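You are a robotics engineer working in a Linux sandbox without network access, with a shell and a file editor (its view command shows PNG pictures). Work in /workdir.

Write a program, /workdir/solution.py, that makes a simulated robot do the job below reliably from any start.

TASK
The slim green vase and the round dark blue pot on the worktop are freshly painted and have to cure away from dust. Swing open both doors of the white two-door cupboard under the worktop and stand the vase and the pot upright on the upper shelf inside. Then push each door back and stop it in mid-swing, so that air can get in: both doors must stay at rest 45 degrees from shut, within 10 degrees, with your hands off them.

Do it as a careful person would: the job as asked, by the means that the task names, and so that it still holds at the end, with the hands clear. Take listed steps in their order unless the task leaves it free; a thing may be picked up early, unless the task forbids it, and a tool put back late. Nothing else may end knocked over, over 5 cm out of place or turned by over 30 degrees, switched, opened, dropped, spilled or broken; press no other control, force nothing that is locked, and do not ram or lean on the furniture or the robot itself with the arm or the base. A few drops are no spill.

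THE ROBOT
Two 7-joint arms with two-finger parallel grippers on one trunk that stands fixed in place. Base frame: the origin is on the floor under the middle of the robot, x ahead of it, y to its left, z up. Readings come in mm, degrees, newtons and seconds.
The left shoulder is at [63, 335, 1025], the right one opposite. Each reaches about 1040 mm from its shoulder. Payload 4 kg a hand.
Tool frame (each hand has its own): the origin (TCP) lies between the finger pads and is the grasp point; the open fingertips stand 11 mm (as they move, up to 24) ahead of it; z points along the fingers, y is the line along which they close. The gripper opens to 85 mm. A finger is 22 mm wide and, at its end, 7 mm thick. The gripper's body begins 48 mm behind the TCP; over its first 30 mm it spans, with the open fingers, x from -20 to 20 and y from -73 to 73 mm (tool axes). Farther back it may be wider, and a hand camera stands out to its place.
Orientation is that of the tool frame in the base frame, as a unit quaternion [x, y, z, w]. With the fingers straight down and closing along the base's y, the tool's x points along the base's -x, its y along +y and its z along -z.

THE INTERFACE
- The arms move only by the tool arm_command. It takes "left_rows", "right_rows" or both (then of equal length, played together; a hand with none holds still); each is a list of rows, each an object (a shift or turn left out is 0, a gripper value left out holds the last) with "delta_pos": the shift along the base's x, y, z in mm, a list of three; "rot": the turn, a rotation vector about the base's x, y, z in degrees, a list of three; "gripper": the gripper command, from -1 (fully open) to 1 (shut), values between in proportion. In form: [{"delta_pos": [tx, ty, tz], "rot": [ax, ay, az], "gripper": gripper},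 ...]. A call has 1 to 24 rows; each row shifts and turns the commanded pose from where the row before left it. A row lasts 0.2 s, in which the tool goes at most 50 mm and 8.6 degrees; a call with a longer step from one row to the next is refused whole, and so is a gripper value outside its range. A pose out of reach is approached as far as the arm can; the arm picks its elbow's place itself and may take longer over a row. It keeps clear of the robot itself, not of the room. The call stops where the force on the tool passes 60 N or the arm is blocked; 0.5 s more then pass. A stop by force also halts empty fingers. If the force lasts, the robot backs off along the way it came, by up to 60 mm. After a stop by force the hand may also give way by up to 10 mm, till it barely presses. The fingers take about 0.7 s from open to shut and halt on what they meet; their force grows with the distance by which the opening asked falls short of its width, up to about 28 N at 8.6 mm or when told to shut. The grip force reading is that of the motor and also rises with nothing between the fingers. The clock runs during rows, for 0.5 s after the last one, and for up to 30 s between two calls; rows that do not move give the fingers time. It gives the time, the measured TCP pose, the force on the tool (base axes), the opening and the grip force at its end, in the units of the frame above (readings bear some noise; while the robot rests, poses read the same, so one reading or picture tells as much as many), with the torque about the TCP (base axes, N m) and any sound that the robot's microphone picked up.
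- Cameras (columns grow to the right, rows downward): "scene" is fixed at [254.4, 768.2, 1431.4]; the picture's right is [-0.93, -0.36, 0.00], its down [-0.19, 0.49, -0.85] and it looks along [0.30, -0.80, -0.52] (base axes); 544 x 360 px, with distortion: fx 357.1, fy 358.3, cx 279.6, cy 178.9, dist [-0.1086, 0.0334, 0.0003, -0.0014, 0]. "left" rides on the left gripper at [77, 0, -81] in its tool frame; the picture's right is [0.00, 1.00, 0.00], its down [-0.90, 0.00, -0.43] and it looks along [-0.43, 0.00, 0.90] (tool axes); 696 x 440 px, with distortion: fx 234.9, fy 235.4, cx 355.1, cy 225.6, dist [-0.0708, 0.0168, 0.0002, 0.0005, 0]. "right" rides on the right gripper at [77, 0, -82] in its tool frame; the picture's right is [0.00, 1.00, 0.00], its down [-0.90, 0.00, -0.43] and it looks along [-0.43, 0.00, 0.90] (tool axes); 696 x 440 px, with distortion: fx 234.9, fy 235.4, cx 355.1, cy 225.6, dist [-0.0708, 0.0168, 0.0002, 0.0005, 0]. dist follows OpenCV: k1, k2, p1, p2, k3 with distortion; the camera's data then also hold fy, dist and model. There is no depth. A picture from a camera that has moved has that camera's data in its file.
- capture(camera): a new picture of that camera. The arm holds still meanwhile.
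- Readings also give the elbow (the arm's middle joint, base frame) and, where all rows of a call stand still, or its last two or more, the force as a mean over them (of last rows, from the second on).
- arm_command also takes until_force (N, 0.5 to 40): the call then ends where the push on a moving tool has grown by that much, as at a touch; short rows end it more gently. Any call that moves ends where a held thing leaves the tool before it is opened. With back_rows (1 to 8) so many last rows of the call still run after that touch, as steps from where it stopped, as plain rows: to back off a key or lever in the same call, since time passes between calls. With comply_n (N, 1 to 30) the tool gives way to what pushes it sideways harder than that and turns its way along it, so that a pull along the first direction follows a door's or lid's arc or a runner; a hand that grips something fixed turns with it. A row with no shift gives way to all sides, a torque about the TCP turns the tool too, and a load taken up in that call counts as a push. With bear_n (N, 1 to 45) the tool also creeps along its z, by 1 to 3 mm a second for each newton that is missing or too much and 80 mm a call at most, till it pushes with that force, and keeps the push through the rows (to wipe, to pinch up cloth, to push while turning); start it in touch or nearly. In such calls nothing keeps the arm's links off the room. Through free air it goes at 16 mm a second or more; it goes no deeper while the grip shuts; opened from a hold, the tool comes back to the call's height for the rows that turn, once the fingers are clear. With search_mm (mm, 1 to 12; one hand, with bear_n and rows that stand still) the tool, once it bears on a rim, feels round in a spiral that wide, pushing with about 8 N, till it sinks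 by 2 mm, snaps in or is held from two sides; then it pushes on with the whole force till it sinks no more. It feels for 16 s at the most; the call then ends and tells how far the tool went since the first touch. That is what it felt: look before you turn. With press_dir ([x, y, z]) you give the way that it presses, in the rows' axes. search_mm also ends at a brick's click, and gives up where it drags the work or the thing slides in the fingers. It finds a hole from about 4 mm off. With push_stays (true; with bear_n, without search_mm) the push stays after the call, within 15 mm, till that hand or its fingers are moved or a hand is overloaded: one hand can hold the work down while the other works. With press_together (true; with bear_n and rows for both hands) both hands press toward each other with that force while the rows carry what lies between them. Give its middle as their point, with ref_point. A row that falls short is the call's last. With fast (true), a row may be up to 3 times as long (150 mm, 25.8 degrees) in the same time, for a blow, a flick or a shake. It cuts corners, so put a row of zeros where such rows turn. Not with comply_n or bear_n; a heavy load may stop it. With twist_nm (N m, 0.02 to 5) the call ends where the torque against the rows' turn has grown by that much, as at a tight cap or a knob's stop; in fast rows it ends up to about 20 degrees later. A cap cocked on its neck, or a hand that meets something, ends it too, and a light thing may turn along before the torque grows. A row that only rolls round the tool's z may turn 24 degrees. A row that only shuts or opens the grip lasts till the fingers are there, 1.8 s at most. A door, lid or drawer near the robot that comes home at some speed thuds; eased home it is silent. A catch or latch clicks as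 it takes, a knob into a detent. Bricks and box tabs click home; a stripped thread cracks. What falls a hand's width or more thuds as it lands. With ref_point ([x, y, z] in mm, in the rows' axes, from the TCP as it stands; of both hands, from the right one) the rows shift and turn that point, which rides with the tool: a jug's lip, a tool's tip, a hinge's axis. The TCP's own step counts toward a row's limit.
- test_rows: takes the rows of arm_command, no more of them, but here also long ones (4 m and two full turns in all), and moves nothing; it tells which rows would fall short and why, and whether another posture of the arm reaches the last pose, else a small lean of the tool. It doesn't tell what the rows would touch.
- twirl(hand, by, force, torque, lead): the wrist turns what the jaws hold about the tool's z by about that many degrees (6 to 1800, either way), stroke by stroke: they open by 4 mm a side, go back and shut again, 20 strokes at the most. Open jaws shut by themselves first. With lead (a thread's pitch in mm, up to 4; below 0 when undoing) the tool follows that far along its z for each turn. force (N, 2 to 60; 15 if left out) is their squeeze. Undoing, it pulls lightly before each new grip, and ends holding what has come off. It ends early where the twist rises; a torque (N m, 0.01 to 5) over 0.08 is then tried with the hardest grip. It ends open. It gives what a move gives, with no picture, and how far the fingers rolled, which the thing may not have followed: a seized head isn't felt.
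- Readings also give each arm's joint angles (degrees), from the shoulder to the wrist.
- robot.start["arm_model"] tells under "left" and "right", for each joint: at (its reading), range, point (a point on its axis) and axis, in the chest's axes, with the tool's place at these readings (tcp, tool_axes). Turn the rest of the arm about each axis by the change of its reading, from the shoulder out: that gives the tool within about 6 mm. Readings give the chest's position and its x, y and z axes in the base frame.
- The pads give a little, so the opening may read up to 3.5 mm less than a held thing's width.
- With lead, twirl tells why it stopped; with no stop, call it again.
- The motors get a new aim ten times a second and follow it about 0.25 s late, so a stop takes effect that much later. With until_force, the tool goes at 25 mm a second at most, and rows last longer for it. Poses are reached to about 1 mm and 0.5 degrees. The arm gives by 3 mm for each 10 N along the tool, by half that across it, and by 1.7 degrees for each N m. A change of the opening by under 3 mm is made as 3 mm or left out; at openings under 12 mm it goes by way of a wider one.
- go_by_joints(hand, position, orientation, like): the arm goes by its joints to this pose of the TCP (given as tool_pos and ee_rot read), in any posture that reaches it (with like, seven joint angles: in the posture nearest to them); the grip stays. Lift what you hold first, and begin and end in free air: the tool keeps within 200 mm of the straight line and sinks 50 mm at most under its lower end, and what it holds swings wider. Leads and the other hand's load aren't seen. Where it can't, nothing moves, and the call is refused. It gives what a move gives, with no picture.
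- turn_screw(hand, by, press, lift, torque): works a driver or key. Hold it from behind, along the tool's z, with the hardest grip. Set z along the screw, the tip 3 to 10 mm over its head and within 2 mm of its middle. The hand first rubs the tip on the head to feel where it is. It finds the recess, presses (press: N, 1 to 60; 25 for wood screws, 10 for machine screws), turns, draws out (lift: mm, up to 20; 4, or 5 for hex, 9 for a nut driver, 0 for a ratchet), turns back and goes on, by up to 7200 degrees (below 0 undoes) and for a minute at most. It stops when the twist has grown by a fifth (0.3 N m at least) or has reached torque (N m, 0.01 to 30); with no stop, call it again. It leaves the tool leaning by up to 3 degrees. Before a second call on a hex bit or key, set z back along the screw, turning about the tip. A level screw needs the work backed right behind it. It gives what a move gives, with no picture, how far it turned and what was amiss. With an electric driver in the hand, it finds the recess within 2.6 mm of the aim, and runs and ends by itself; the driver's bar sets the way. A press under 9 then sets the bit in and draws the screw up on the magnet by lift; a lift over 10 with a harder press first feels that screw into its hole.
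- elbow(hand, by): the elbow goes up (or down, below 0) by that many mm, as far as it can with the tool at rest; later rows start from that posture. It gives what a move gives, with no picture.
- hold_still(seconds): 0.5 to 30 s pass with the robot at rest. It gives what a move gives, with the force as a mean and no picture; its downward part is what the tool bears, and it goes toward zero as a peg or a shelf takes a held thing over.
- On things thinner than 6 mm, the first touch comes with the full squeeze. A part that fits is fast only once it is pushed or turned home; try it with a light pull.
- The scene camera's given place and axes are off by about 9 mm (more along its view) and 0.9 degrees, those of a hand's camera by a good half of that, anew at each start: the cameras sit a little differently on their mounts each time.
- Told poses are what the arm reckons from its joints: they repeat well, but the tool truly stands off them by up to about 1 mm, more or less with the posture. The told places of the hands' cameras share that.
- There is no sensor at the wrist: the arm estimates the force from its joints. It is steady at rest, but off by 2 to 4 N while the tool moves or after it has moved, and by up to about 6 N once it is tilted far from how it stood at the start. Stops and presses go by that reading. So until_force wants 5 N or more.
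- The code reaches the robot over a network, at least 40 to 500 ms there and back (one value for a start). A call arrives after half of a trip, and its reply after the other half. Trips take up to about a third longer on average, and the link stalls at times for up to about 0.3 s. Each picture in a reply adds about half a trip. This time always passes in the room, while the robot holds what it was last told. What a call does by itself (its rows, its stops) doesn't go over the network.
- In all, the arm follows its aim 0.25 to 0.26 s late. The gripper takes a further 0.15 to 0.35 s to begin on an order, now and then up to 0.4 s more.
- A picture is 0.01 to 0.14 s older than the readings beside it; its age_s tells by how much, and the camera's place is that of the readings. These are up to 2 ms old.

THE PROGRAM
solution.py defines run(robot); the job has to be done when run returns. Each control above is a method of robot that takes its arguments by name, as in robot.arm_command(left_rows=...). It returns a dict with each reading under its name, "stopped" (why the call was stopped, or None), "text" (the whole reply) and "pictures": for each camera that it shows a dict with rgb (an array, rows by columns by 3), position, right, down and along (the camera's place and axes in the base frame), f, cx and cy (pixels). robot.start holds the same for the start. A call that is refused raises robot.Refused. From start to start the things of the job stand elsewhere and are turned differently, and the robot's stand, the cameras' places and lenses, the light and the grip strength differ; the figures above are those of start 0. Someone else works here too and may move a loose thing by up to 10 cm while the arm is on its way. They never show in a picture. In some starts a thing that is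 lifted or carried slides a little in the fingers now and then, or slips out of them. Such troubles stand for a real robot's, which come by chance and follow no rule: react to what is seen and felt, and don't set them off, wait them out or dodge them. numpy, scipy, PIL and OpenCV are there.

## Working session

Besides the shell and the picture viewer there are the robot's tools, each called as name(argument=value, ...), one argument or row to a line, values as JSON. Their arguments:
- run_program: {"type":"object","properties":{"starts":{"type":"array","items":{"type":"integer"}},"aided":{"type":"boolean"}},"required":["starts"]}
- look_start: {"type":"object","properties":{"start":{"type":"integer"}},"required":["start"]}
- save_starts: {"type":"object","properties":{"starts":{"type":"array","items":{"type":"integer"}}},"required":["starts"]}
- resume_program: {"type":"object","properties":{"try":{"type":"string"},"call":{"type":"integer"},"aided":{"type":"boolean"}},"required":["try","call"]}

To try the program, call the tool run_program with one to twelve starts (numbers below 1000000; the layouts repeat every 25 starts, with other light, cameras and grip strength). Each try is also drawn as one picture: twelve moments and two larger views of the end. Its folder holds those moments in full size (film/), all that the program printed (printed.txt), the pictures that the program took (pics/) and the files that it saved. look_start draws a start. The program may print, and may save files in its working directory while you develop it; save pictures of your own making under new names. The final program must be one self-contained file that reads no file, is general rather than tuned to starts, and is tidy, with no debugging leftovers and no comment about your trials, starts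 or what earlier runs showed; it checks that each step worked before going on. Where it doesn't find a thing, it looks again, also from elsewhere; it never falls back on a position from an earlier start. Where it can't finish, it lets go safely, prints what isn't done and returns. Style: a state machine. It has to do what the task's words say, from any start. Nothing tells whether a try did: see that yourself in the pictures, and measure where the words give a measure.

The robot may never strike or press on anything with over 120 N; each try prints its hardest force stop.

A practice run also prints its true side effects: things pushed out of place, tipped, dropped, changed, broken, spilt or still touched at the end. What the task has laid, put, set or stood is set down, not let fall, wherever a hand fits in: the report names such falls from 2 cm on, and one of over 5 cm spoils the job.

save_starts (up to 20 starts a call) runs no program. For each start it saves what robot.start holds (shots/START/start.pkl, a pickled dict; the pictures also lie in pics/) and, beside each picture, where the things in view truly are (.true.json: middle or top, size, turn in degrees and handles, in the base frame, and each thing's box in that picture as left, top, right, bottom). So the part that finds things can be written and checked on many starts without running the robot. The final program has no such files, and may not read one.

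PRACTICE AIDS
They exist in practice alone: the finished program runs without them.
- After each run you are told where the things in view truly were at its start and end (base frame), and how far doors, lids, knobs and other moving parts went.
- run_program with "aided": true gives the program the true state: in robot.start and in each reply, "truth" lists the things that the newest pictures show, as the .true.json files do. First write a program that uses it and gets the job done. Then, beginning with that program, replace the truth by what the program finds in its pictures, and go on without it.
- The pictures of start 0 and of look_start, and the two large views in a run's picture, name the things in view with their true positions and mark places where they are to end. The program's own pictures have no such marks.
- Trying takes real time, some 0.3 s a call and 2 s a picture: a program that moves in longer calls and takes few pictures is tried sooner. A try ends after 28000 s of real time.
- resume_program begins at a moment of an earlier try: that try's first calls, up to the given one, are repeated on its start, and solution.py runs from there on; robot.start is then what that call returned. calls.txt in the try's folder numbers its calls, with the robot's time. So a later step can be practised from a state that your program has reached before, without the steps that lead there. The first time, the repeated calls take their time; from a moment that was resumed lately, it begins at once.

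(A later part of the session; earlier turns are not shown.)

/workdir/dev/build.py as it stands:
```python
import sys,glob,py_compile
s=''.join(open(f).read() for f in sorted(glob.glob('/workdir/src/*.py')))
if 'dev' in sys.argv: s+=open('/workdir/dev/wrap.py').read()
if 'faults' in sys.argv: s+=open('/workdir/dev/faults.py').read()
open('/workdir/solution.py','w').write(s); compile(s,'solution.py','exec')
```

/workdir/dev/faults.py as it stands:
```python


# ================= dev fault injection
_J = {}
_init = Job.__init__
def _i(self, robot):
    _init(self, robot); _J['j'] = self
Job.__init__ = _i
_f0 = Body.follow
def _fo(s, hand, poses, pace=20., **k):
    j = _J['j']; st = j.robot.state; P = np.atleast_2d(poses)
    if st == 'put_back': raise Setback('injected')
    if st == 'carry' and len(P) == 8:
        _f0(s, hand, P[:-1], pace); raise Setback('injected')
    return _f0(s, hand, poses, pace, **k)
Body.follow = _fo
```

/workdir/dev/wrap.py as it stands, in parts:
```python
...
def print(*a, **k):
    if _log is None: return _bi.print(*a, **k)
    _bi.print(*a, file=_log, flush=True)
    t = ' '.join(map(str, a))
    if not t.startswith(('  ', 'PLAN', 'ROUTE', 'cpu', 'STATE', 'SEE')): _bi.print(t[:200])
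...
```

```bash
cd /workdir && cat dev/probe.py | tail -120; cat runs/029_start5017/printed.txt; ls runs | tail -50
```

```text
import numpy as np
from scipy.spatial.transform import Rotation
np.set_printoptions(precision=1, suppress=True)
CASES = [(0.7, 61.7, -41.6, 38), (0, 66, -43, 38), (5, 54, -41, 38), (4, 56, -41, 38), (-6, 62, -41, 38), (-2, 63, -42, 38), (-1, 51, -42, 38), (-4, 53, -39, 38), (-3, 57, -38, 38), (6, 62, -41, 38), (-3, 51, -38, 38), (0, 50, -40, 38), (3, 60, -38, 38), (-6, 58, -41, 38), (-5, 60, -39, 38), (1, 53, -39, 38), (0, 58, -39, 38), (-4, 64, -40, 38), (3, 52, -39, 38), (-4, 50, -39, 38), (4, 65, -41, 38), (-3, 48, -40, 38), (3, 64, -42, 38), (-3, 60, -39, 38), (6, 51, -41, 38), (5, 56, -40, 38), (-6, 61, -38, 38), (4, 65, -40, 38), (-3, 63, -43, 38), (4, 49, -39, 38), (-4, 55, -42, 38), (2, 51, -42, 38), (-6, 53, -41, 38), (-5, 60, -42, 38), (3, 60, -41, 38), (4, 60, -39, 38), (-2, 58, -43, 38), (6, 53, -42, 38), (-5, 53, -39, 38), (2, 50, -42, 38), (-1, 61, -41, 38), (1, 64, -40, 38), (-2, 57, -42, 38), (-5, 52, -42, 38), (-2, 54, -41, 38)]
def run(robot):
    s = robot.start
    hand = min(("left", "right"), key=lambda h: -s[h + "_tool_pos"][0])
    R = hand + "_rows"
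    def rel(r):
        t = next(t for t in robot.capture(camera=hand)["truth"] if t["name"].endswith("pot"))
        ax = Rotation.from_quat(r[hand + "_ee_rot"]).as_matrix(); tcp = np.array(r[hand + "_tool_pos"])
        y = ax[:, 1]; f = np.cross([0, 0, 1], y); d = np.array(t["centre"]) - tcp
        return f, y, d, t["tilt"], np.degrees(np.arcsin(-ax[2, 2]))
    def show(r):
        f, y, d, tilt, pitch = rel(r)
        return "[%.0f %.0f %.0f t%d w%.1f%s]" % (d @ f, d @ y, d[2], tilt, r[hand + "_gripper_width"], " STOP" if r.get("stopped") else "")
    r = s
    for ahead, aside, up, pitch in CASES:
        f, y, d, _, p = rel(r); sg = np.sign(d @ y)
        if r is not s:
            r = robot.arm_command(**{R: [{"delta_pos": [0, 0, (-42 - d[2]) * -0.2]}] * 5}); f, y, d, _, p = rel(r)
        move = d - (ahead * f + sg * aside * y + np.array([0, 0, up]))
        axis = np.cross([0, 0, 1], f)
        r = robot.arm_command(**{R: [{"delta_pos": (move / 5).tolist(), "rot": (axis * (pitch - p) / 5).tolist()}] * 5})
        out = [show(r)]
        r = robot.arm_command(**{R: [{"gripper": 1}]}); out.append(show(r))
        r = robot.arm_command(**{R: [{"delta_pos": [0, 0, z]} for z in (3.75, 7.5, 7.5, 7.5, 3.75)]}); out.append(show(r))
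        print(*out)
        if r[hand + "_gripper_width"] > 7:
            back = (np.array(s[hand + "_tool_pos"]) - r[hand + "_tool_pos"]) * [1, 1, 0]
            r = robot.arm_command(**{R: [{"delta_pos": (back / 3).tolist()}] * 3})
        r = robot.arm_command(**{R: [{"delta_pos": [0, 0, -4]}] * 8}, until_force=6)
        r = robot.arm_command(**{R: [{"gripper": 0.06}]})
[1 -62 -42 t0 w40.5] [-4 -56 -39 t3 w11.2] [-2 -56 -38 t3 w11.2]
[-1 -66 -43 t0 w39.6] [-0 -57 -41 t3 w9.7] [-0 -56 -40 t4 w9.7]
[5 -54 -41 t0 w40.5] [0 -56 -42 t1 w10.4] [-1 -55 -42 t1 w10.4]
[2 -54 -40 t0 w40.0] [-3 -56 -41 t1 w12.0] [2 -57 -42 t4 w9.9]
[-5 -62 -40 t0 w40.5] [-4 -54 -41 t1 w11.6] [-4 -54 -40 t1 w11.6]
[-2 -63 -41 t0 w40.5] [-3 -54 -42 t0 w10.8] [-2 -54 -42 t1 w10.8]
[-1 -51 -42 t0 w40.5] [-2 -54 -42 t1 w11.2] [-0 -53 -43 t2 w11.2]
[-4 -54 -39 t0 w40.5] [-4 -54 -40 t0 w11.6] [-3 -54 -40 t1 w11.6]
[-3 -56 -39 t0 w40.5] [-3 -55 -40 t1 w11.6] [-2 -54 -40 t1 w11.6]
[5 -61 -41 t1 w40.0] [2 -57 -40 t4 w9.7] [2 -57 -40 t4 w9.7]
[-3 -51 -36 t0 w40.0] [-5 -55 -36 t3 w13.6] [1 -55 -37 t6 w10.8]
[0 -50 -41 t0 w40.5] [-3 -55 -42 t1 w11.2] [6 -57 -71 t0 w4.1 STOP]
[2 -59 -41 t0 w40.0] [-3 -55 -40 t2 w11.2] [-2 -55 -39 t2 w11.2]
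[-6 -58 -41 t0 w39.6] [-3 -57 -40 t3 w10.8] [-3 -56 -39 t3 w10.8]
[-5 -61 -40 t0 w40.5] [-4 -56 -38 t3 w11.2] [-4 -56 -38 t3 w11.2]
[1 -53 -40 t0 w39.6] [-2 -54 -40 t1 w11.2] [-1 -54 -41 t2 w11.2]
[-1 -58 -40 t0 w40.5] [-0 -56 -39 t3 w10.8] [1 -54 -42 t4 w10.4]
[-3 -64 -41 t0 w40.0] [-3 -54 -42 t0 w11.2] [-3 -54 -41 t0 w11.2]
[2 -51 -38 t0 w39.6] [-4 -55 -37 t3 w13.6] [1 -56 -37 t6 w10.8]
[-5 -50 -39 t0 w40.0] [-5 -54 -39 t1 w12.0] [-5 -54 -38 t2 w12.0]
[3 -63 -40 t2 w40.5] [1 -58 -37 t6 w10.4] [3 -56 -42 t4 w9.7]
[-3 -48 -40 t0 w40.0] [-4 -54 -40 t0 w11.6] [-4 -54 -40 t1 w11.6]
[3 -64 -43 t0 w40.5] [0 -57 -40 t4 w9.9] [1 -56 -42 t3 w9.7]
[-3 -59 -40 t0 w40.5] [-1 -56 -37 t4 w11.2] [0 -55 -40 t4 w10.8]
[6 -51 -41 t0 w40.5] [0 -56 -41 t2 w10.8] [10 -57 -51 t4 w8.8]
[5 -56 -42 t0 w40.0] [-1 -56 -40 t2 w10.8] [-1 -56 -39 t2 w10.8]
[-6 -61 -39 t0 w40.5] [-4 -55 -38 t2 w12.0] [-4 -55 -38 t2 w12.0]
[3 -62 -38 t3 w40.5] [1 -57 -37 t5 w10.4] [2 -55 -41 t4 w9.9]
[-2 -63 -43 t0 w40.5] [-0 -57 -40 t3 w9.7] [-0 -57 -40 t4 w9.7]
[4 -49 -39 t0 w40.0] [-4 -54 -40 t1 w12.7] [2 -57 -39 t4 w9.9]
[-4 -56 -42 t0 w39.6] [-2 -56 -41 t1 w10.8] [-2 -56 -40 t2 w10.8]
[1 -51 -42 t0 w40.5] [-1 -55 -42 t1 w10.8] [-0 -55 -42 t1 w10.8]
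[-6 -53 -40 t0 w40.5] [-3 -54 -40 t1 w11.6] [-3 -55 -40 t1 w11.6]
[-6 -60 -43 t0 w40.0] [-2 -56 -39 t3 w10.4] [-2 -57 -40 t3 w10.4]
[2 -59 -41 t0 w40.0] [-2 -55 -42 t1 w11.2] [-1 -55 -43 t1 w10.8]
[3 -59 -40 t1 w40.5] [-1 -56 -38 t4 w11.2] [3 -57 -39 t5 w9.9]
[-2 -59 -44 t0 w40.5] [-0 -56 -42 t2 w9.7] [-0 -57 -42 t3 w9.7]
[6 -54 -42 t0 w40.0] [-0 -56 -43 t1 w9.9] [1 -56 -43 t2 w9.9]
[-5 -53 -39 t0 w39.6] [-3 -55 -40 t2 w11.6] [-2 -54 -40 t2 w11.6]
[2 -50 -41 t0 w40.0] [-1 -55 -42 t1 w11.2] [0 -55 -43 t1 w10.8]
[-1 -60 -41 t0 w40.5] [-0 -56 -42 t2 w10.8] [0 -55 -42 t2 w10.8]
[0 -62 -42 t1 w40.5] [1 -57 -39 t4 w9.9] [2 -56 -41 t3 w9.9]
[-2 -58 -42 t0 w40.5] [-3 -55 -42 t0 w10.8] [-1 -55 -42 t1 w10.8]
[-5 -53 -42 t0 w40.5] [-2 -56 -40 t3 w10.4] [-2 -56 -39 t3 w10.4]
[-2 -54 -42 t0 w40.0] [-3 -55 -40 t1 w11.2] [-3 -54 -40 t1 w11.2]
021_start217
021_start218
021_start219
021_start220
021_start221
021_start222
021_start223
022_start224
022_start225
022_start226
022_start227
022_start228
022_start233
022_start238
022_start239
022_start242
022_start244
022_start246
022_start248
023_start250
023_start251
023_start252
023_start253
023_start254
023_start255
023_start256
023_start257
023_start258
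023_start259
023_start260
023_start261
024_start5012
024_start5013
024_start5014
024_start5015
024_start5016
024_start5017
024_start5018
024_start5019
024_start5021
024_start5022
024_start5023
024_start5024
025_start5013
025_start5017
025_start5019
026_start5019
027_start5017
028_start5017
029_start5017
```

```bash
cd /workdir && grep -n "grip_short\|grip_aside\|grip_height" src/*.py && cat src/30_ways.py
```

```text
src/10_head.py:43:    grip_height: float = 0
src/10_head.py:44:    grip_aside: float = 0   # from its axis to the TCP, along the closing line
src/10_head.py:45:    grip_short: float = 0   # how far the TCP stays behind the gripped spot
src/10_head.py:60:            grip_height=130, grip_aside=0, grip_short=6, pitches=(18, 34), opening=85, held_width=(28, 52))
src/10_head.py:62:           grip_height=90, grip_aside=58, grip_short=0, pitches=(38, 43), opening=40, held_width=(3, 18))
src/20_model.py:68:            foot = tcp + rot @ [0, aside * kind.grip_aside, kind.grip_short] - [0, 0, kind.grip_height]
src/30_ways.py:77:    pose = columns(foot[..., 0], foot[..., 1], foot[..., 2] + kind.grip_height, yaw, pitch)
src/30_ways.py:78:    pose[..., :3] -= aside * kind.grip_aside * tool_axes(pose)[..., 1]
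src/30_ways.py:79:    return shifted(pose, back=kind.grip_short)
src/30_ways.py:99:        free = shifted(placed, back=60 if kind.grip_aside else 50)
src/60_job.py:219:                for aside in ((SIDE[hand], -SIDE[hand]) if kind.grip_aside else (0,))]


# ---------------------------------------------------------------- ways of doing each move
# Each function gives an option for the planner: the hand, the way and the ranges of its parameters.

HANDLE_OPENING, FORK_OPENING, FORK_DEPTH, FORK_RISE = 44.0, 27.0, 9.0, 110.0
FIRST_LIFT, ENTRY_LIFT, SHELF_LIFT = 30.0, 45.0, 22.0
GRIPPER = ("hand", "fingers")


def looking_way(hand, target, distance, yaw, dips):
    """Points the hand's camera at a target, so that the target shows above the fingers."""
    def way(turn, dip, reach):
        sight = tool_axes(columns(0, 0, 0, yaw + turn, dip))[..., 2]
        pose = columns(*(target - reach[:, None] * sight).T, yaw + turn, dip - 15)
        pose[:, :3] -= tool_axes(pose) @ HAND_CAMERA
        return [Leg("look", pose[:, None])], np.abs(reach - distance) / 500
    return hand, way, {"turn": (-25, 25), "dip": dips, "reach": (0.8 * distance, 1.25 * distance)}


def off_handle(pose):
    return shifted(pose, back=70, up=15)


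def handle_way(hand, room, door):
    """Takes a door's handle, pulls the door ajar and draws back."""
    def way(slant, pitch, twist):
        angles = np.linspace(room.doors[door], AJAR, 9)
        bar = room.cupboard.door_point(door, angles, HANDLE_ALONG, -HANDLE_OUT, HANDLE_Z)
        yaw = room.cupboard.door_yaw(door, angles) + slant[:, None] + twist[:, None] * np.linspace(0, 1, 9)
        arc = shifted(columns(*bar.T, yaw, pitch[:, None]), back=5)
        ready = shifted(arc[:, 0], back=125)
        touch = {door + " door": ("fingers",), door + " handle": GRIPPER}
        legs = [Leg("ready", ready[:, None]),
                Leg("reach", between(ready, arc[:, 0], 4), HANDLE_OPENING, touch=touch),
                Leg("pull", arc[:, 1:], 12, door=(door, angles[1:]), touch=touch),
                Leg("leave", between(arc[:, -1], off_handle(arc[:, -1]), 3), HANDLE_OPENING,
                    door=(door, [AJAR] * 3), touch=touch)]
        return legs, np.abs(slant) / 200 + np.abs(twist) / 120 + np.abs(pitch - 22) / 200
    return hand, way, {"slant": (-40, 40), "pitch": (8, 36), "twist": (-25, 25)}


def fork_way(hand, room, door, end, facing):
    """Sets the open fingers astride a door's top edge, pushes the door round and lifts off."""
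    def way(along_first, along_last, pitch_first, pitch_last):
        start = room.doors[door]
        share = np.linspace(0, 1, int(abs(end - start) / 5) + 2)
        angles = start + share * (end - start)
        along = along_first[:, None] + share * (along_last - along_first)[:, None]
        pitch = pitch_first[:, None] + share * (pitch_last - pitch_first)[:, None]
        edge = room.cupboard.door_point(door, angles, along, DOOR_THICK / 2, DOOR_TOP - FORK_DEPTH)
        arc = columns(*np.moveaxis(edge, -1, 0), room.cupboard.door_yaw(door, angles) + 90 * facing, pitch)
        ready = shifted(arc[:, 0], up=FORK_RISE)
        touch = {door + " door": ("fingers",)}
        legs = [Leg("ready", ready[:, None]),
                Leg("reach", between(ready, arc[:, 0], 3), touch=touch),
                Leg("push", arc[:, 1:], FORK_OPENING, door=(door, angles[1:]), touch=touch),
                Leg("leave", between(arc[:, -1], shifted(arc[:, -1], up=FORK_RISE), 3),
                    door=(door, [end] * 3), touch=touch)]
        slide = np.abs(along_last - along_first) / 400 + np.abs(pitch_last - pitch_first) / 200
        return legs, slide + (800 - along_first - along_last) / 1500
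    return hand, way, {"along_first": (200, 420), "along_last": (200, 420),
                       "pitch_first": (40, 112), "pitch_last": (40, 112)}


def widest_angle(cupboard, door):
    """How far a door may open before it comes near the robot's stand."""
    angles = np.arange(60, WIDE_OPEN + 0.1, 0.5)
    corners = [cupboard.door_point(door, angles, along, inward, HANDLE_Z)
               for along, inward in ((DOOR_WIDTH, 0), (DOOR_WIDTH, DOOR_THICK), (HANDLE_ALONG, -HANDLE_OUT - 6))]
    free = np.logical_and.accumulate(box_distance(np.array(corners), *PLATE).min(0) > 10)
    return angles[max(free.sum() - 1, 0)]


def grip_pose(kind, foot, aside, yaw, pitch):
    """The tool's pose that grips a thing standing at foot, with its axis to the given side of the tool."""
    pose = columns(foot[..., 0], foot[..., 1], foot[..., 2] + kind.grip_height, yaw, pitch)
    pose[..., :3] -= aside * kind.grip_aside * tool_axes(pose)[..., 1]
    return shifted(pose, back=kind.grip_short)


def fetch_way(hand, room, kind, aside):
    """Grips a thing on the worktop, takes it out past the edge, down, and in over the shelf, and draws back."""
    def way(slant, pitch, lift, out_u, out_share, shelf_u, shelf_v, shelf_slant):
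        cupboard, foot = room.cupboard, room.things[kind]
        start_v = cupboard.from_base(foot)[1]
        out_v = start_v + out_share * (shelf_v - start_v)

        def holding(u, v, z, turn):
            return grip_pose(kind, cupboard.to_base(columns(u, v, z)), aside, cupboard.yaw + turn, pitch)

        grip = grip_pose(kind, foot, aside, cupboard.yaw + slant, pitch)
        ready = shifted(grip, back=112, up=48)
        raised = shifted(grip, up=lift)
        out = holding(out_u, out_v, TOP_Z + lift, (slant + shelf_slant) / 2)
        down = holding(out_u, (out_v + shelf_v) / 2, SHELF_Z + ENTRY_LIFT, shelf_slant)
        inside = holding(shelf_u, shelf_v, SHELF_Z + SHELF_LIFT, shelf_slant)
        placed = shifted(inside, up=-SHELF_LIFT)
        free = shifted(placed, back=60 if kind.grip_aside else 50)
        away = shifted(free, up=10)
        away[:, :2] -= 120 * heading(cupboard.yaw + shelf_slant)

        near = GRIPPER + ("load",)
        at_thing = {kind.name: near, "clutter": near, "back row": ("fingers", "load")}
        neighbours = ["worktop"] + [other.name for other in room.things if other != kind]
        lifting = {**at_thing, **dict.fromkeys(neighbours, ("load",))}
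        leaving = at_thing if TUB in room.things else {**at_thing, "clutter": ()}
        carrying = dict(opening=np.mean(kind.held_width), load=(kind, aside), clutter_height=125)
        legs = [Leg("ready", ready[:, None], kind.opening, touch={"back row": ("fingers",)}),
                Leg("reach", between(ready, grip, 4), kind.opening, touch=at_thing, clutter_height=125),
                Leg("lift", np.stack([shifted(grip, up=FIRST_LIFT), raised], 1), touch=lifting, **carrying),
                Leg("out", between(raised, out, 10), touch=leaving, **carrying),
                Leg("down", between(out, down, 9), touch=leaving, **carrying),
                Leg("in", between(down, inside, 7), **carrying),
                Leg("set", placed[:, None], touch={"shelf": ("load",)}, **carrying),
                Leg("leave", np.concatenate([between(placed, free, 2), between(free, away, 3)], 1), kind.opening)]
        cost = (np.abs(slant) / 600 + np.abs(pitch - np.mean(kind.pitches)) / 150 + (lift - FIRST_LIFT) / 500
                + np.abs(shelf_slant) / 400 + np.abs(shelf_u - SHELF_FRONT - 100) / 300)
        return legs, cost
    return hand, way, {"slant": (-70, 70), "pitch": kind.pitches, "lift": (FIRST_LIFT, 190),
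                       "out_u": (-260, TOP_FRONT - kind.radius - 35), "out_share": (0, 1.3),
                       "shelf_u": (SHELF_FRONT + kind.radius + 25, SHELF_FRONT + 125),
                       "shelf_v": (-290, 290), "shelf_slant": (-50, 50)}
```

```bash
cd /workdir && cat src/60_job.py
```

```text
# ---------------------------------------------------------------- the job

class State(Enum):
    FIND_CUPBOARD = auto()
    SURVEY = auto()
    CHOOSE = auto()
    PULL_DOOR = auto()
    SWING_DOOR = auto()
    FIND_THING = auto()
    APPROACH = auto()
    GRIP = auto()
    CARRY = auto()
    SET_DOWN = auto()
    CHECK_SHELF = auto()
    CHECK_DOORS = auto()
    PUT_BACK = auto()
    RECOVER = auto()
    GIVE_UP = auto()
    FINISH = auto()


@dataclass(eq=False)
class Goal:
    text: str
    door: str = None
    angle: float = None
    kind: Kind = None
    tries: int = 0
    done: bool = False


class Job:
    """Each state is the method of its name: it does one step, checks it and gives the next state."""

    MOST_TRIES = 8
    DOOR_TOLERANCE = 4.0

    def __init__(self, robot):
        self.robot = robot
        self.body = Body(robot)
        self.room, self.planner, self.lookout = self.body.room, self.body.planner, Lookout(self.body)
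        self.goals = [Goal(f"open the {door} door", door, WIDE_OPEN) for door in HANDS]
        self.goals += [Goal(f"stand the {kind.name} on the upper shelf", kind=kind) for kind in (VASE, POT)]
        self.goals += [Goal(f"leave the {door} door at {AIRING:.0f} degrees", door, AIRING) for door in HANDS]
        self.goal = self.plan = None
        self.retreat = None       # frees the hand that is at work if its step fails
        self.load = None          # while a thing is held: its foot in the tool's frame
        self.surveyed = self.doors_checked = False
        self.setbacks = Counter()

    def run(self):
        state = State.FIND_CUPBOARD
        while state is not State.FINISH:
            try:
                state = getattr(self, state.name.lower())()
            except (Setback, self.robot.Refused, ValueError) as trouble:
                print(f"Setback in {state.name}: {trouble}")
                state = self.after_setback(state)
        undone = [goal.text for goal in self.goals if not goal.done]
        print("Not done: " + "; ".join(undone) if undone else "The job is done.")

    def after_setback(self, state):
        self.setbacks[state] += 1
        if state in (State.FIND_CUPBOARD, State.GIVE_UP):
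            return State.FINISH
        if max(self.setbacks[State.PUT_BACK], self.setbacks[State.RECOVER]) > 5:
            return State.GIVE_UP
        return State.RECOVER if self.load is None else State.PUT_BACK

    # -- getting to know the room

    def find_cupboard(self):
        pictures = [Picture(data, camera, self.body) for camera, data in self.robot.start["pictures"].items()]
        for turn in (0, 20, -40, None):
            if self.lookout.fix_cupboard(pictures, cupboard_guesses(pictures)):
                return State.SURVEY
            if turn is not None:
                for hand in HANDS:
                    self.body.play(hand, [{"delta_pos": [-5, 0, 6], "rot": [0, -1, SIDE[hand] * turn / 6]}] * 6)
                pictures = pictures + [self.body.picture(camera) for camera in self.body.mounts]
        raise Setback("the cupboard is not in sight")

    def survey(self):
        lookout = self.lookout
        pictures = [lookout.look([hand], [20, SIDE[hand] * 40, 840], 560, -SIDE[hand] * 20, (48, 64)) for hand in HANDS]
        pictures.append(self.body.picture("scene"))
        lookout.fix_cupboard(lookout.shut_views + pictures, [self.room.cupboard])
        lookout.scan_worktop(pictures, (VASE, POT))
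        lookout.find_tub(pictures)
        self.surveyed = True
        return State.CHOOSE

    def choose(self):
        if not self.surveyed and self.setbacks[State.SURVEY] < 3:
            return State.SURVEY
        self.goal = next((goal for goal in self.goals if not goal.done and goal.tries < self.MOST_TRIES), None)
        if self.goal is None:
            return State.FINISH if self.doors_checked else State.CHECK_DOORS
        self.goal.tries += 1
        if self.goal.kind:
            return State.FIND_THING
        return State.PULL_DOOR if self.room.doors[self.goal.door] < AJAR - 6 else State.SWING_DOOR

    # -- the doors

    def pull_door(self):
        body, room, door = self.body, self.room, self.goal.door
        ways = [handle_way(hand, room, door) for hand in nearest_first(SIDE[door])]
        plan = self.planner.best(f"the {door} handle", ways)
        hand = plan.hand
        body.begin(plan)
        if not any(room.doors.values()):
            self.lookout.fix_cupboard(self.lookout.shut_views + [body.picture(hand)], [room.cupboard])
        legs = self.planner.adjust(plan).legs

        def let_go():
            body.set_opening(hand, HANDLE_OPENING)
            body.follow(hand, off_handle(body.pose(hand)))

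        body.set_opening(hand, HANDLE_OPENING)
        self.retreat = let_go
        body.follow(hand, np.vstack([legs["ready"], legs["reach"]]))
        if not HANDLE_WIDTH[0] < body.set_opening(hand, 0, comply_n=5) < HANDLE_WIDTH[1]:
            raise Setback(f"the {door} handle is not between the fingers")
        try:
            body.follow(hand, legs["pull"], 15)
        finally:
            angle = room.cupboard.door_angle_at(door, body.tcp(hand), -HANDLE_OUT - 5)
            room.doors[door] = angle if angle > SELF_CLOSING else 0.0
        if body.width(hand) < HANDLE_WIDTH[0]:
            raise Setback(f"the {door} handle has slipped out")
        let_go()
        self.retreat = None
        if hand != door:
            body.park(hand)
        return State.SWING_DOOR

    def plan_swing(self, door, wanted):
        """A plan and the angle that it ends at: an opening door stops short where that leaves more room."""
        widest = min(wanted, widest_angle(self.room.cupboard, door))
        found = []
        for end in (widest, widest - 6, widest - 12) if widest > 90 else (widest,):
            ways = [fork_way(hand, self.room, door, end, facing)
                    for hand in nearest_first(SIDE[door]) for facing in (1, -1)]
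            with suppress(NoWay):
                found.append((self.planner.best(f"the {door} door's edge", ways), end))
                if found[-1][0].margin > 0.6:
                    break
        if not found:
            raise NoWay(f"there is no clear way to swing the {door} door")
        return max(found, key=lambda option: option[0].margin)

    def swing_door(self):
        body, room, door = self.body, self.room, self.goal.door
        plan, end = self.plan_swing(door, self.goal.angle)
        hand = plan.hand
        body.begin(plan)
        self.lookout.measure_door(body.picture(hand), door)
        legs = self.planner.adjust(plan).legs

        def let_go():
            body.set_opening(hand, FULL_OPENING)
            pose = body.pose(hand)
            pose[2] = legs["leave"][-1, 2]
            body.follow(hand, pose, 30)

        self.retreat = let_go
        body.follow(hand, np.vstack([legs["ready"], legs["reach"][:2]]))
        body.follow(hand, legs["reach"][-1], until_force=15)
        body.set_opening(hand, FORK_OPENING)
        try:
            body.follow(hand, legs["push"])
        finally:
            room.doors[door] = room.cupboard.door_angle_at(door, body.tcp(hand), DOOR_THICK / 2)
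        let_go()
        self.retreat = None
        seen = self.lookout.measure_door(body.picture(hand), door)
        body.park(*HANDS)
        if not seen and not self.lookout.find_door(door):
            raise Setback(f"the {door} door is not in sight")
        if abs(room.doors[door] - end) > self.DOOR_TOLERANCE:
            raise Setback(f"the {door} door stands at {room.doors[door]:.0f} degrees, not at {end:.0f}")
        self.goal.done = True
        return State.CHOOSE

    def check_doors(self):
        self.doors_checked = True
        self.body.note(self.robot.hold_still(seconds=3))
        for goal in self.goals:
            if goal.angle == AIRING and goal.done and self.lookout.find_door(goal.door):
                print(f"The {goal.door} door stands at {self.room.doors[goal.door]:.1f} degrees.")
                if abs(self.room.doors[goal.door] - AIRING) > self.DOOR_TOLERANCE + 2:
                    goal.done = self.doors_checked = False
        return State.CHOOSE

    # -- the vase and the pot

    def find_thing(self):
        lookout, kind = self.lookout, self.goal.kind
        if self.room.stored(kind):
            return State.CHECK_SHELF
        # The scene camera is distant: on a retry it does not overrule what a hand has seen.
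        doubtful = [thing for thing in (VASE, POT) if self.goal.tries == 1 or thing not in self.room.things]
        if doubtful:
            lookout.scan_worktop([self.body.picture("scene")], doubtful, tolerance=30)
        for v in self.planner.random.permutation([-230, 0, 230]):
            if kind not in self.room.things:
                lookout.scan_worktop([lookout.look(nearest_first(v), [120, v, TOP_Z + 50])], (VASE, POT))
        if kind not in self.room.things:
            self.goal.tries += 1
            raise Setback(f"the {kind.name} is not in sight")
        return State.APPROACH

    def plan_fetch(self, kind):
        """Where the other thing is in the way, that one goes first."""
        ways = [fetch_way(hand, self.room, kind, aside) for hand in nearest_first(self.room.things[kind][1])
                for aside in ((SIDE[hand], -SIDE[hand]) if kind.grip_aside else (0,))]
        try:
            return self.planner.best(f"the {kind.name}", ways)
        except NoWay:
            self.goals[2], self.goals[3] = self.goals[3], self.goals[2]
            raise

    def sight_again(self):
        """Fits the plan to the hand's picture. A place that differs from the last one is confirmed by another."""
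        kind, things = self.goal.kind, self.room.things
        planned = things[kind]
        for _ in range(3):
            pictures, before = [self.body.picture(self.plan.hand)], things[kind]
            self.lookout.scan_worktop(pictures, [POT if kind is VASE else VASE], tolerance=15)
            if not self.lookout.scan_worktop(pictures, [kind], coverage=0):
                del things[kind]
                raise Setback(f"the {kind.name} is not where it was")
            if np.linalg.norm(things[kind] - before) < 6:
                break
        if np.linalg.norm(things[kind] - planned) > 25:
            raise Setback(f"the {kind.name} stands elsewhere than planned")
        self.plan = self.planner.adjust(self.plan)

    def approach(self):
        body, kind = self.body, self.goal.kind
        self.plan = self.plan_fetch(kind)
        hand = self.plan.hand
        body.begin(self.plan, kind.opening)
        self.sight_again()
        self.retreat = self.back_off
        body.follow(hand, np.vstack([self.plan.legs["ready"], self.plan.legs["reach"][:2]]), 15)
        self.sight_again()
        body.follow(hand, self.plan.legs["reach"][1:], 10, until_force=10)
        # The fingers may hide too much of the thing, so after some attempts the grip's width decides.
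        if self.goal.tries <= 3 and not self.lookout.still_there(hand, kind):
            raise Setback(f"the {kind.name} is not between the fingers")
        return State.GRIP

    def holding(self):
        low, high = self.goal.kind.held_width
        return low < self.body.width(self.plan.hand) < high

    def check_hold(self):
        if not self.holding():
            raise Setback(f"the hand does not hold the {self.goal.kind.name}")

    def held_foot(self):
        return self.body.tcp(self.plan.hand) + self.body.axes(self.plan.hand) @ self.load

    def grip(self):
        body, hand, kind = self.body, self.plan.hand, self.goal.kind
        body.set_opening(hand, 0)
        self.check_hold()
        self.load = (self.room.things.pop(kind) - body.tcp(hand)) @ body.axes(hand)
        body.follow(hand, self.plan.legs["lift"][0], 10)
        self.check_hold()
        if self.lookout.sag(hand, kind, self.held_foot()) > 16:
            raise Setback(f"the {kind.name} has slid in the fingers")
        return State.CARRY

    def carry(self):
        body, hand, legs = self.body, self.plan.hand, self.plan.legs
        for poses in (np.vstack([legs["lift"][-1], legs["out"]]), legs["down"]):
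            body.follow(hand, poses, 40)
            self.check_hold()
        extra = np.clip(self.lookout.sag(hand, self.goal.kind, self.held_foot()) - 5, 0, 20)
        body.follow(hand, shifted(np.vstack([legs["down"][-1], legs["in"]]), up=extra), 30)
        self.check_hold()
        return State.SET_DOWN

    def set_down(self):
        body, hand, kind = self.body, self.plan.hand, self.goal.kind
        body.lower(hand, self.plan.legs["set"][0, 2] - 10)
        if self.held_foot()[2] > SHELF_Z + 30 and self.holding():
            raise Setback(f"the {kind.name} has met something above the shelf")
        self.leave_on_shelf()
        self.goal.done = self.lookout.on_shelf(body.picture(hand), kind)
        body.park(hand)
        return State.CHOOSE if self.goal.done else State.CHECK_SHELF

    def leave_on_shelf(self):
        """Opens the fingers and draws them off the thing and out of the cupboard."""
        body, hand, kind, legs = self.body, self.plan.hand, self.goal.kind, self.plan.legs
        self.room.things[kind] = np.array([*self.held_foot()[:2], SHELF_Z])
        self.load = self.retreat = None
        way = legs["leave"].copy()
        way[:2, :2] += body.tcp(hand)[:2] - legs["set"][0, :2]
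        way[:, 2] = np.maximum(way[:, 2], body.tcp(hand)[2])
        body.set_opening(hand, kind.opening)
        body.follow(hand, way, 15)

    def check_shelf(self):
        kind = self.goal.kind
        u, v, z = self.room.cupboard.from_base(self.room.things[kind])
        turn = self.planner.random.uniform(-15, 15)
        picture = self.lookout.look(nearest_first(v), [u, v, z + kind.height / 2], 400, turn, (15, 35))
        if not self.lookout.on_shelf(picture, kind):
            raise Setback(f"the {kind.name} does not show upright on the shelf")
        self.goal.done = True
        return State.CHOOSE

    # -- getting out of trouble

    def back_off(self):
        """Opens the fingers and draws them up and back from a thing on the worktop."""
        hand, ready, grip = self.plan.hand, self.plan.legs["ready"][0], self.plan.legs["reach"][-1]
        self.body.set_opening(hand, self.goal.kind.opening)
        pose = self.body.pose(hand)
        self.body.follow(hand, pose + np.clip((ready[2] - pose[2]) / (ready[2] - grip[2]), 0, 1) * (ready - grip), 15)

    def put_back(self):
        """Takes a thing back the way it came and sets it down. A hand that has lost it only gets clear."""
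        body, hand, legs = self.body, self.plan.hand, self.plan.legs
        if self.holding():
            way = np.vstack([legs[name] for name in ("lift", "out", "down", "in")])
            here = np.linalg.norm(way[:, :3] - body.tcp(hand), axis=1).argmin()
            if here:
                body.follow(hand, way[here - 1::-1], 30)
            body.lower(hand, legs["reach"][-1, 2] - 10)
        u, _, z = self.room.cupboard.from_base(self.held_foot())
        if u > SHELF_FRONT and z < CEILING_Z:
            self.leave_on_shelf()
        elif u < TOP_FRONT:
            self.retreat = None
        self.load = None
        return State.RECOVER

    def recover(self):
        retreat, self.retreat = self.retreat, None
        if retreat:
            retreat()
        self.body.park(*HANDS)
        if self.goal and self.goal.door:
            self.lookout.measure_door(self.body.picture("scene"), self.goal.door)
        return State.CHOOSE

    def give_up(self):
        """Opens the fingers where the arms are. A thing that is held is first lowered until something bears it."""
        body = self.body
        if self.load is not None and self.holding():
            hand, height = self.plan.hand, self.held_foot()[2]
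            ground = TOP_Z if height > CEILING_Z else SHELF_Z
            if not body.lower(hand, body.tcp(hand)[2] - height + ground - 10):
                raise Setback(f"nothing bears the {self.goal.kind.name}, so the hand keeps hold of it")
        for hand in HANDS:
            body.set_opening(hand, min(body.width(hand) + 35, FULL_OPENING))
        return State.FINISH


def run(robot):
    Job(robot).run()
```

```bash
cd /workdir && python3 - <<'E'
import re, numpy as np
rng=np.random.default_rng(5)
cases=[(int(rng.integers(-14,-3)), int(rng.integers(50,62)), int(rng.integers(-44,-37)), 38) for _ in range(40)]
s=open('dev/probe.py').read()
s=re.sub(r'CASES = .*', 'CASES = '+repr(cases), s)
open('dev/probe.py','w').write(s)
print(cases)
E
cp dev/probe.py solution.py; cat runs/028_start5017/printed.txt | head -60
```

```text
[(-7, 59, -44, 38), (-6, 55, -41, 38), (-8, 53, -38, 38), (-14, 53, -42, 38), (-8, 54, -44, 38), (-14, 50, -44, 38), (-13, 61, -43, 38), (-7, 59, -43, 38), (-11, 55, -43, 38), (-4, 52, -38, 38), (-6, 60, -44, 38), (-10, 57, -41, 38), (-7, 58, -40, 38), (-14, 61, -41, 38), (-5, 53, -42, 38), (-5, 52, -44, 38), (-10, 58, -44, 38), (-5, 54, -43, 38), (-9, 60, -38, 38), (-5, 53, -44, 38), (-6, 58, -39, 38), (-14, 50, -41, 38), (-11, 55, -38, 38), (-12, 56, -42, 38), (-11, 59, -43, 38), (-11, 51, -43, 38), (-11, 58, -40, 38), (-10, 52, -39, 38), (-6, 52, -44, 38), (-11, 51, -39, 38), (-9, 56, -42, 38), (-9, 61, -43, 38), (-6, 50, -42, 38), (-4, 60, -44, 38), (-5, 60, -41, 38), (-10, 61, -38, 38), (-7, 54, -43, 38), (-4, 53, -41, 38), (-7, 52, -42, 38), (-6, 52, -40, 38)]
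(0, 58, -40, 38) [1 -59 -40 t0 w40.0] [-5 -56 -38 t3 w11.6] [-5 -56 -37 t3 w11.6]
(0, 62, -40, 38) [-4 -57 -37 t1 w40.5] [-4 -55 -36 t4 w12.0] [-4 -55 -36 t4 w11.6]
(0, 58, -40, 38) [0 -58 -40 t0 w40.5] [-2 -55 -40 t1 w11.2] [-1 -54 -42 t1 w11.2]
(0, 54, -40, 38) [-0 -54 -40 t0 w40.5] [-3 -54 -40 t1 w11.2] [-1 -53 -41 t2 w11.2]
(0, 62, -42, 38) [1 -62 -42 t0 w40.5] [-1 -55 -43 t0 w10.8] [-1 -55 -43 t1 w10.8]
(-5, 58, -40, 38) [-5 -57 -40 t0 w40.5] [-4 -54 -40 t0 w11.6] [-4 -54 -40 t1 w11.6]
(5, 58, -40, 38) [5 -57 -42 t0 w40.5] [-0 -57 -40 t3 w10.8] [1 -57 -40 t4 w9.9]
(0, 58, -36, 38) [0 -58 -40 t0 w40.0] [-3 -55 -38 t3 w12.0] [-1 -56 -39 t3 w11.2]
(0, 58, -44, 38) [0 -58 -45 t0 w39.6] [-0 -55 -43 t1 w9.9] [-0 -55 -44 t1 w9.9]
```

resume_program(
  try="024_start5017",
  call=106,
  aided=true,
)

```text
start 5017: the program ran to its end; ended at 1002 s after 476 calls; force stops 0; side effects: none; picture: runs/030_start5017/film.png
truly, at the start (base frame, mm): left paint cupboard door middle [657.0, 403.0, 490.0], turned to 0.0 degrees (shut 0.0, open 108.0); right paint cupboard door middle [657.0, -45.0, 490.0], turned to 0.0 degrees (shut 0.0, open 108.0); poured vase middle [894.0, 111.0, 945.0], turned 37.0 degrees; marbled pot middle [729.0, 74.0, 920.0], turned -25.0 degrees
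truly, at the end (base frame, mm): left paint cupboard door middle [424.0, 647.0, 490.0], turned to 97.2 degrees (shut 0.0, open 108.0); right paint cupboard door middle [424.0, -283.0, 490.0], turned to 95.6 degrees (shut 0.0, open 108.0); poured vase middle [774.0, -51.0, 575.0], turned 67.0 degrees; marbled pot middle [728.0, 65.0, 920.0], turned -45.0 degrees; rinse tub middle [830.0, -162.0, 930.0], turned 0.0 degrees; white squeeze bottle middle [1020.0, 130.0, 955.0], turned -90.0 degrees; white nozzle cap middle [1020.0, 130.0, 1053.0], turned -90.0 degrees; kitchen scale middle [870.0, 288.0, 879.0], turned -90.0 degrees; white paint bottle middle [1080.0, 10.0, 945.0], turned -90.0 degrees; white bottle cap middle [1080.0, 10.0, 1015.0], turned -90.0 degrees
truly, parts that move: left paint cupboard door turns from 0 (shut) to 108 (open) degrees: 0 at the start, 0 to 97.2 on the way, 97.2 at the end; right paint cupboard door turns from 0 (shut) to 108 (open) degrees: 0 at the start, 0 to 95.6 on the way, 95.6 at the end; kitchen scale tare button slides from 0 (shut) to 2 (open) mm: -0 at the start, -0 to -0 on the way, -0 at the end
9 t0 w4.1 STOP]
[-8 -53 -38 t0 w40.0] [-8 -55 -36 t3 w12.7] [-7 -55 -36 t3 w12.7]
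[-14 -54 -43 t0 w40.5] [-2 -57 -41 t2 w10.8] [5 -58 -41 t5 w8.8]
[-8 -55 -44 t0 w40.0] [-1 -57 -41 t3 w9.9] [12 -59 -46 t9 w8.0]
[-14 -50 -41 t0 w40.5] [-3 -57 -38 t4 w11.2] [-2 -56 -38 t4 w11.2]
[-12 -61 -42 t0 w39.6] [-0 -56 -43 t1 w10.4] [4 -58 -40 t5 w8.8]
[-7 -59 -42 t0 w40.5] [-2 -56 -42 t1 w10.4] [9 -58 -43 t7 w11.6]
[-11 -55 -42 t0 w39.6] [-1 -54 -43 t1 w10.8] [-1 -55 -44 t1 w10.8]
[-5 -52 -38 t0 w40.0] [-4 -54 -39 t1 w11.6] [-3 -54 -39 t2 w11.6]
[-6 -59 -43 t0 w40.5] [-0 -57 -41 t4 w9.9] [0 -57 -41 t4 w9.9]
[-10 -57 -41 t0 w39.6] [-3 -56 -39 t3 w11.6] [7 -59 -40 t8 w8.0]
[-7 -58 -38 t0 w39.6] [-5 -53 -40 t0 w12.5] [-4 -54 -38 t2 w12.0]
[-14 -61 -41 t0 w40.5] [-4 -56 -40 t3 w11.2] [7 -58 -41 t8 w8.4]
[-5 -53 -40 t0 w39.6] [-4 -54 -41 t0 w11.6] [-4 -54 -41 t0 w11.6]
[-5 -51 -45 t0 w40.0] [1 -57 -42 t4 w9.7] [1 -57 -41 t4 w9.7]
[-10 -58 -44 t0 w40.0] [3 -58 -41 t4 w9.7] [5 -58 -41 t6 w8.0]
[-5 -54 -42 t0 w39.6] [-1 -55 -42 t0 w11.2] [-1 -54 -43 t1 w11.2]
[-9 -60 -38 t0 w40.5] [-6 -55 -37 t3 w12.5] [-6 -55 -36 t3 w12.5]
[-5 -53 -45 t0 w39.6] [1 -57 -41 t4 w9.9] [0 -57 -41 t4 w9.9]
[-6 -58 -38 t0 w39.6] [-6 -56 -38 t3 w12.5] [-5 -56 -37 t3 w12.5]
[-14 -49 -41 t0 w39.6] [-4 -55 -40 t1 w12.7] [5 -58 -38 t7 w8.8]
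[-11 -55 -37 t0 w40.5] [-6 -55 -36 t3 w12.5] [-6 -55 -36 t4 w12.5]
[-12 -56 -42 t0 w40.0] [-0 -58 -40 t3 w10.4] [7 -59 -39 t7 w8.0]
[-11 -59 -42 t0 w39.6] [-2 -56 -40 t3 w10.8] [-2 -56 -39 t3 w10.8]
[-11 -51 -43 t0 w40.0] [-2 -57 -41 t2 w10.4] [4 -57 -41 t6 w8.4]
[-11 -57 -39 t0 w40.0] [-5 -56 -37 t3 w11.6] [-5 -55 -37 t3 w11.6]
[-10 -53 -39 t0 w40.0] [-6 -55 -36 t3 w12.5] [-6 -55 -36 t3 w12.5]
[-6 -53 -44 t0 w40.0] [-1 -57 -42 t3 w10.4] [8 -59 -42 t7 w8.4]
[-11 -51 -36 t0 w39.6] [-10 -52 -37 t0 w16.4] [1 -56 -36 t7 w10.4]
[-9 -56 -42 t0 w40.0] [-3 -56 -42 t1 w11.6] [4 -58 -40 t6 w8.8]
[-10 -60 -42 t0 w40.5] [-2 -56 -39 t4 w10.8] [-2 -56 -40 t4 w10.8]
[-6 -51 -42 t0 w40.0] [-2 -57 -40 t3 w10.8] [-2 -56 -40 t4 w10.8]
[-3 -60 -44 t0 w40.5] [-0 -57 -41 t3 w10.4] [8 -58 -42 t7 w8.4]
[-5 -59 -39 t0 w39.6] [-5 -55 -39 t1 w13.2] [0 -55 -40 t3 w10.8]
[-10 -61 -38 t0 w40.5] [-6 -55 -36 t3 w12.5] [9 -57 -62 t0 w6.9]
[-6 -54 -42 t0 w40.0] [-1 -55 -43 t1 w11.2] [-1 -55 -43 t1 w10.8]
[-3 -53 -41 t0 w40.5] [-3 -54 -42 t0 w11.6] [-3 -54 -42 t1 w11.2]
[-8 -52 -42 t0 w39.6] [-3 -56 -40 t3 w10.8] [-2 -57 -39 t4 w10.8]
[-6 -52 -40 t0 w40.5] [-5 -56 -36 t3 w12.0] [-5 -55 -37 t3 w12.0]
```

```bash
cd /workdir && python3 dev/build.py && md5sum solution.py && cat runs/030*/printed.txt
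```

```text
603fac3ce0324cdd87052c92d08503b6  solution.py
[-6 -59 -43 t0 w40.0] [0 -58 -40 t4 w9.9] [6 -58 -41 t6 w8.4]
[-5 -55 -40 t0 w39.6] [-3 -54 -41 t0 w11.6] [4 -56 -69 t0 w4.1 STOP]
[-8 -53 -38 t0 w40.0] [-8 -55 -36 t3 w12.7] [-7 -55 -36 t3 w12.7]
[-14 -54 -43 t0 w40.5] [-2 -57 -41 t2 w10.8] [5 -58 -41 t5 w8.8]
[-8 -55 -44 t0 w40.0] [-1 -57 -41 t3 w9.9] [12 -59 -46 t9 w8.0]
[-14 -50 -41 t0 w40.5] [-3 -57 -38 t4 w11.2] [-2 -56 -38 t4 w11.2]
[-12 -61 -42 t0 w39.6] [-0 -56 -43 t1 w10.4] [4 -58 -40 t5 w8.8]
[-7 -59 -42 t0 w40.5] [-2 -56 -42 t1 w10.4] [9 -58 -43 t7 w11.6]
[-11 -55 -42 t0 w39.6] [-1 -54 -43 t1 w10.8] [-1 -55 -44 t1 w10.8]
[-5 -52 -38 t0 w40.0] [-4 -54 -39 t1 w11.6] [-3 -54 -39 t2 w11.6]
[-6 -59 -43 t0 w40.5] [-0 -57 -41 t4 w9.9] [0 -57 -41 t4 w9.9]
[-10 -57 -41 t0 w39.6] [-3 -56 -39 t3 w11.6] [7 -59 -40 t8 w8.0]
[-7 -58 -38 t0 w39.6] [-5 -53 -40 t0 w12.5] [-4 -54 -38 t2 w12.0]
[-14 -61 -41 t0 w40.5] [-4 -56 -40 t3 w11.2] [7 -58 -41 t8 w8.4]
[-5 -53 -40 t0 w39.6] [-4 -54 -41 t0 w11.6] [-4 -54 -41 t0 w11.6]
[-5 -51 -45 t0 w40.0] [1 -57 -42 t4 w9.7] [1 -57 -41 t4 w9.7]
[-10 -58 -44 t0 w40.0] [3 -58 -41 t4 w9.7] [5 -58 -41 t6 w8.0]
[-5 -54 -42 t0 w39.6] [-1 -55 -42 t0 w11.2] [-1 -54 -43 t1 w11.2]
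[-9 -60 -38 t0 w40.5] [-6 -55 -37 t3 w12.5] [-6 -55 -36 t3 w12.5]
[-5 -53 -45 t0 w39.6] [1 -57 -41 t4 w9.9] [0 -57 -41 t4 w9.9]
[-6 -58 -38 t0 w39.6] [-6 -56 -38 t3 w12.5] [-5 -56 -37 t3 w12.5]
[-14 -49 -41 t0 w39.6] [-4 -55 -40 t1 w12.7] [5 -58 -38 t7 w8.8]
[-11 -55 -37 t0 w40.5] [-6 -55 -36 t3 w12.5] [-6 -55 -36 t4 w12.5]
[-12 -56 -42 t0 w40.0] [-0 -58 -40 t3 w10.4] [7 -59 -39 t7 w8.0]
[-11 -59 -42 t0 w39.6] [-2 -56 -40 t3 w10.8] [-2 -56 -39 t3 w10.8]
[-11 -51 -43 t0 w40.0] [-2 -57 -41 t2 w10.4] [4 -57 -41 t6 w8.4]
[-11 -57 -39 t0 w40.0] [-5 -56 -37 t3 w11.6] [-5 -55 -37 t3 w11.6]
[-10 -53 -39 t0 w40.0] [-6 -55 -36 t3 w12.5] [-6 -55 -36 t3 w12.5]
[-6 -53 -44 t0 w40.0] [-1 -57 -42 t3 w10.4] [8 -59 -42 t7 w8.4]
[-11 -51 -36 t0 w39.6] [-10 -52 -37 t0 w16.4] [1 -56 -36 t7 w10.4]
[-9 -56 -42 t0 w40.0] [-3 -56 -42 t1 w11.6] [4 -58 -40 t6 w8.8]
[-10 -60 -42 t0 w40.5] [-2 -56 -39 t4 w10.8] [-2 -56 -40 t4 w10.8]
[-6 -51 -42 t0 w40.0] [-2 -57 -40 t3 w10.8] [-2 -56 -40 t4 w10.8]
[-3 -60 -44 t0 w40.5] [-0 -57 -41 t3 w10.4] [8 -58 -42 t7 w8.4]
[-5 -59 -39 t0 w39.6] [-5 -55 -39 t1 w13.2] [0 -55 -40 t3 w10.8]
[-10 -61 -38 t0 w40.5] [-6 -55 -36 t3 w12.5] [9 -57 -62 t0 w6.9]
[-6 -54 -42 t0 w40.0] [-1 -55 -43 t1 w11.2] [-1 -55 -43 t1 w10.8]
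[-3 -53 -41 t0 w40.5] [-3 -54 -42 t0 w11.6] [-3 -54 -42 t1 w11.2]
[-8 -52 -42 t0 w39.6] [-3 -56 -40 t3 w10.8] [-2 -57 -39 t4 w10.8]
[-6 -52 -40 t0 w40.5] [-5 -56 -36 t3 w12.0] [-5 -55 -37 t3 w12.0]
```

```bash
cd /workdir && python3 - <<'E'
import re, glob, numpy as np
rows=[]
for f in sorted(glob.glob('runs/02[789]_start5017/printed.txt')+glob.glob('runs/030_start5017/printed.txt')):
    for l in open(f):
        m=re.findall(r'\[(-?\d+) (-?\d+) (-?\d+) t(\d+) w([\d.]+)',l)
        if len(m)==3: rows.append(np.array(m,float))
R=np.array(rows); print(len(R))
ahead,aside,up=R[:,0,0],-R[:,0,1],R[:,0,2]
creep=np.hypot(R[:,2,0]-R[:,1,0],R[:,2,2]-R[:,1,2]); out=R[:,2,2]<-55
for lo,hi in ((-15,-9),(-9,-5),(-5,-2),(-2,1),(1,4),(4,8)):
    line=f'ahead {lo:3d}..{hi:3d}: '
    for a,b in ((-46,-42),(-42,-39),(-39,-35)):
        k=(ahead>=lo)&(ahead<hi)&(up>=a)&(up<b)
        line+=f' | up {a}..{b}: n={k.sum():2d} creep>4={((creep>4)&k&~out).sum()} out={(out&k).sum()}'
    print(line)
for lo,hi in ((47,52),(52,56),(56,60),(60,67)):
    k=(aside>=lo)&(aside<hi)&(ahead>=-5)&(ahead<=4)
    print('aside',lo,hi,'n',k.sum(),'creep',((creep>4)&k&~out).sum(),'out',(out&k).sum())
print('slid out at',[(a,b,c) for a,b,c in zip(ahead[out],aside[out],up[out])])
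E
```

```text
94
ahead -15.. -9:  | up -46..-42: n= 3 creep>4=2 out=0 | up -42..-39: n= 9 creep>4=5 out=0 | up -39..-35: n= 5 creep>4=1 out=1
ahead  -9.. -5:  | up -46..-42: n= 5 creep>4=3 out=0 | up -42..-39: n= 8 creep>4=2 out=0 | up -39..-35: n= 5 creep>4=0 out=0
ahead  -5.. -2:  | up -46..-42: n= 3 creep>4=1 out=0 | up -42..-39: n=12 creep>4=0 out=1 | up -39..-35: n= 8 creep>4=2 out=0
ahead  -2..  1:  | up -46..-42: n= 4 creep>4=0 out=0 | up -42..-39: n=11 creep>4=0 out=1 | up -39..-35: n= 0 creep>4=0 out=0
ahead   1..  4:  | up -46..-42: n= 1 creep>4=0 out=0 | up -42..-39: n=11 creep>4=3 out=0 | up -39..-35: n= 2 creep>4=2 out=0
ahead   4..  8:  | up -46..-42: n= 0 creep>4=0 out=0 | up -42..-39: n= 6 creep>4=1 out=0 | up -39..-35: n= 1 creep>4=1 out=0
aside 47 52 n 10 creep 3 out 1
aside 52 56 n 13 creep 1 out 1
aside 56 60 n 16 creep 2 out 0
aside 60 67 n 14 creep 3 out 0
slid out at [(np.float64(0.0), np.float64(50.0), np.float64(-41.0)), (np.float64(-5.0), np.float64(55.0), np.float64(-40.0)), (np.float64(-10.0), np.float64(61.0), np.float64(-38.0))]
```

```bash
cd /workdir && md5sum solution.py dev/final_v1.py
```

```text
603fac3ce0324cdd87052c92d08503b6  solution.py
603fac3ce0324cdd87052c92d08503b6  dev/final_v1.py
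```

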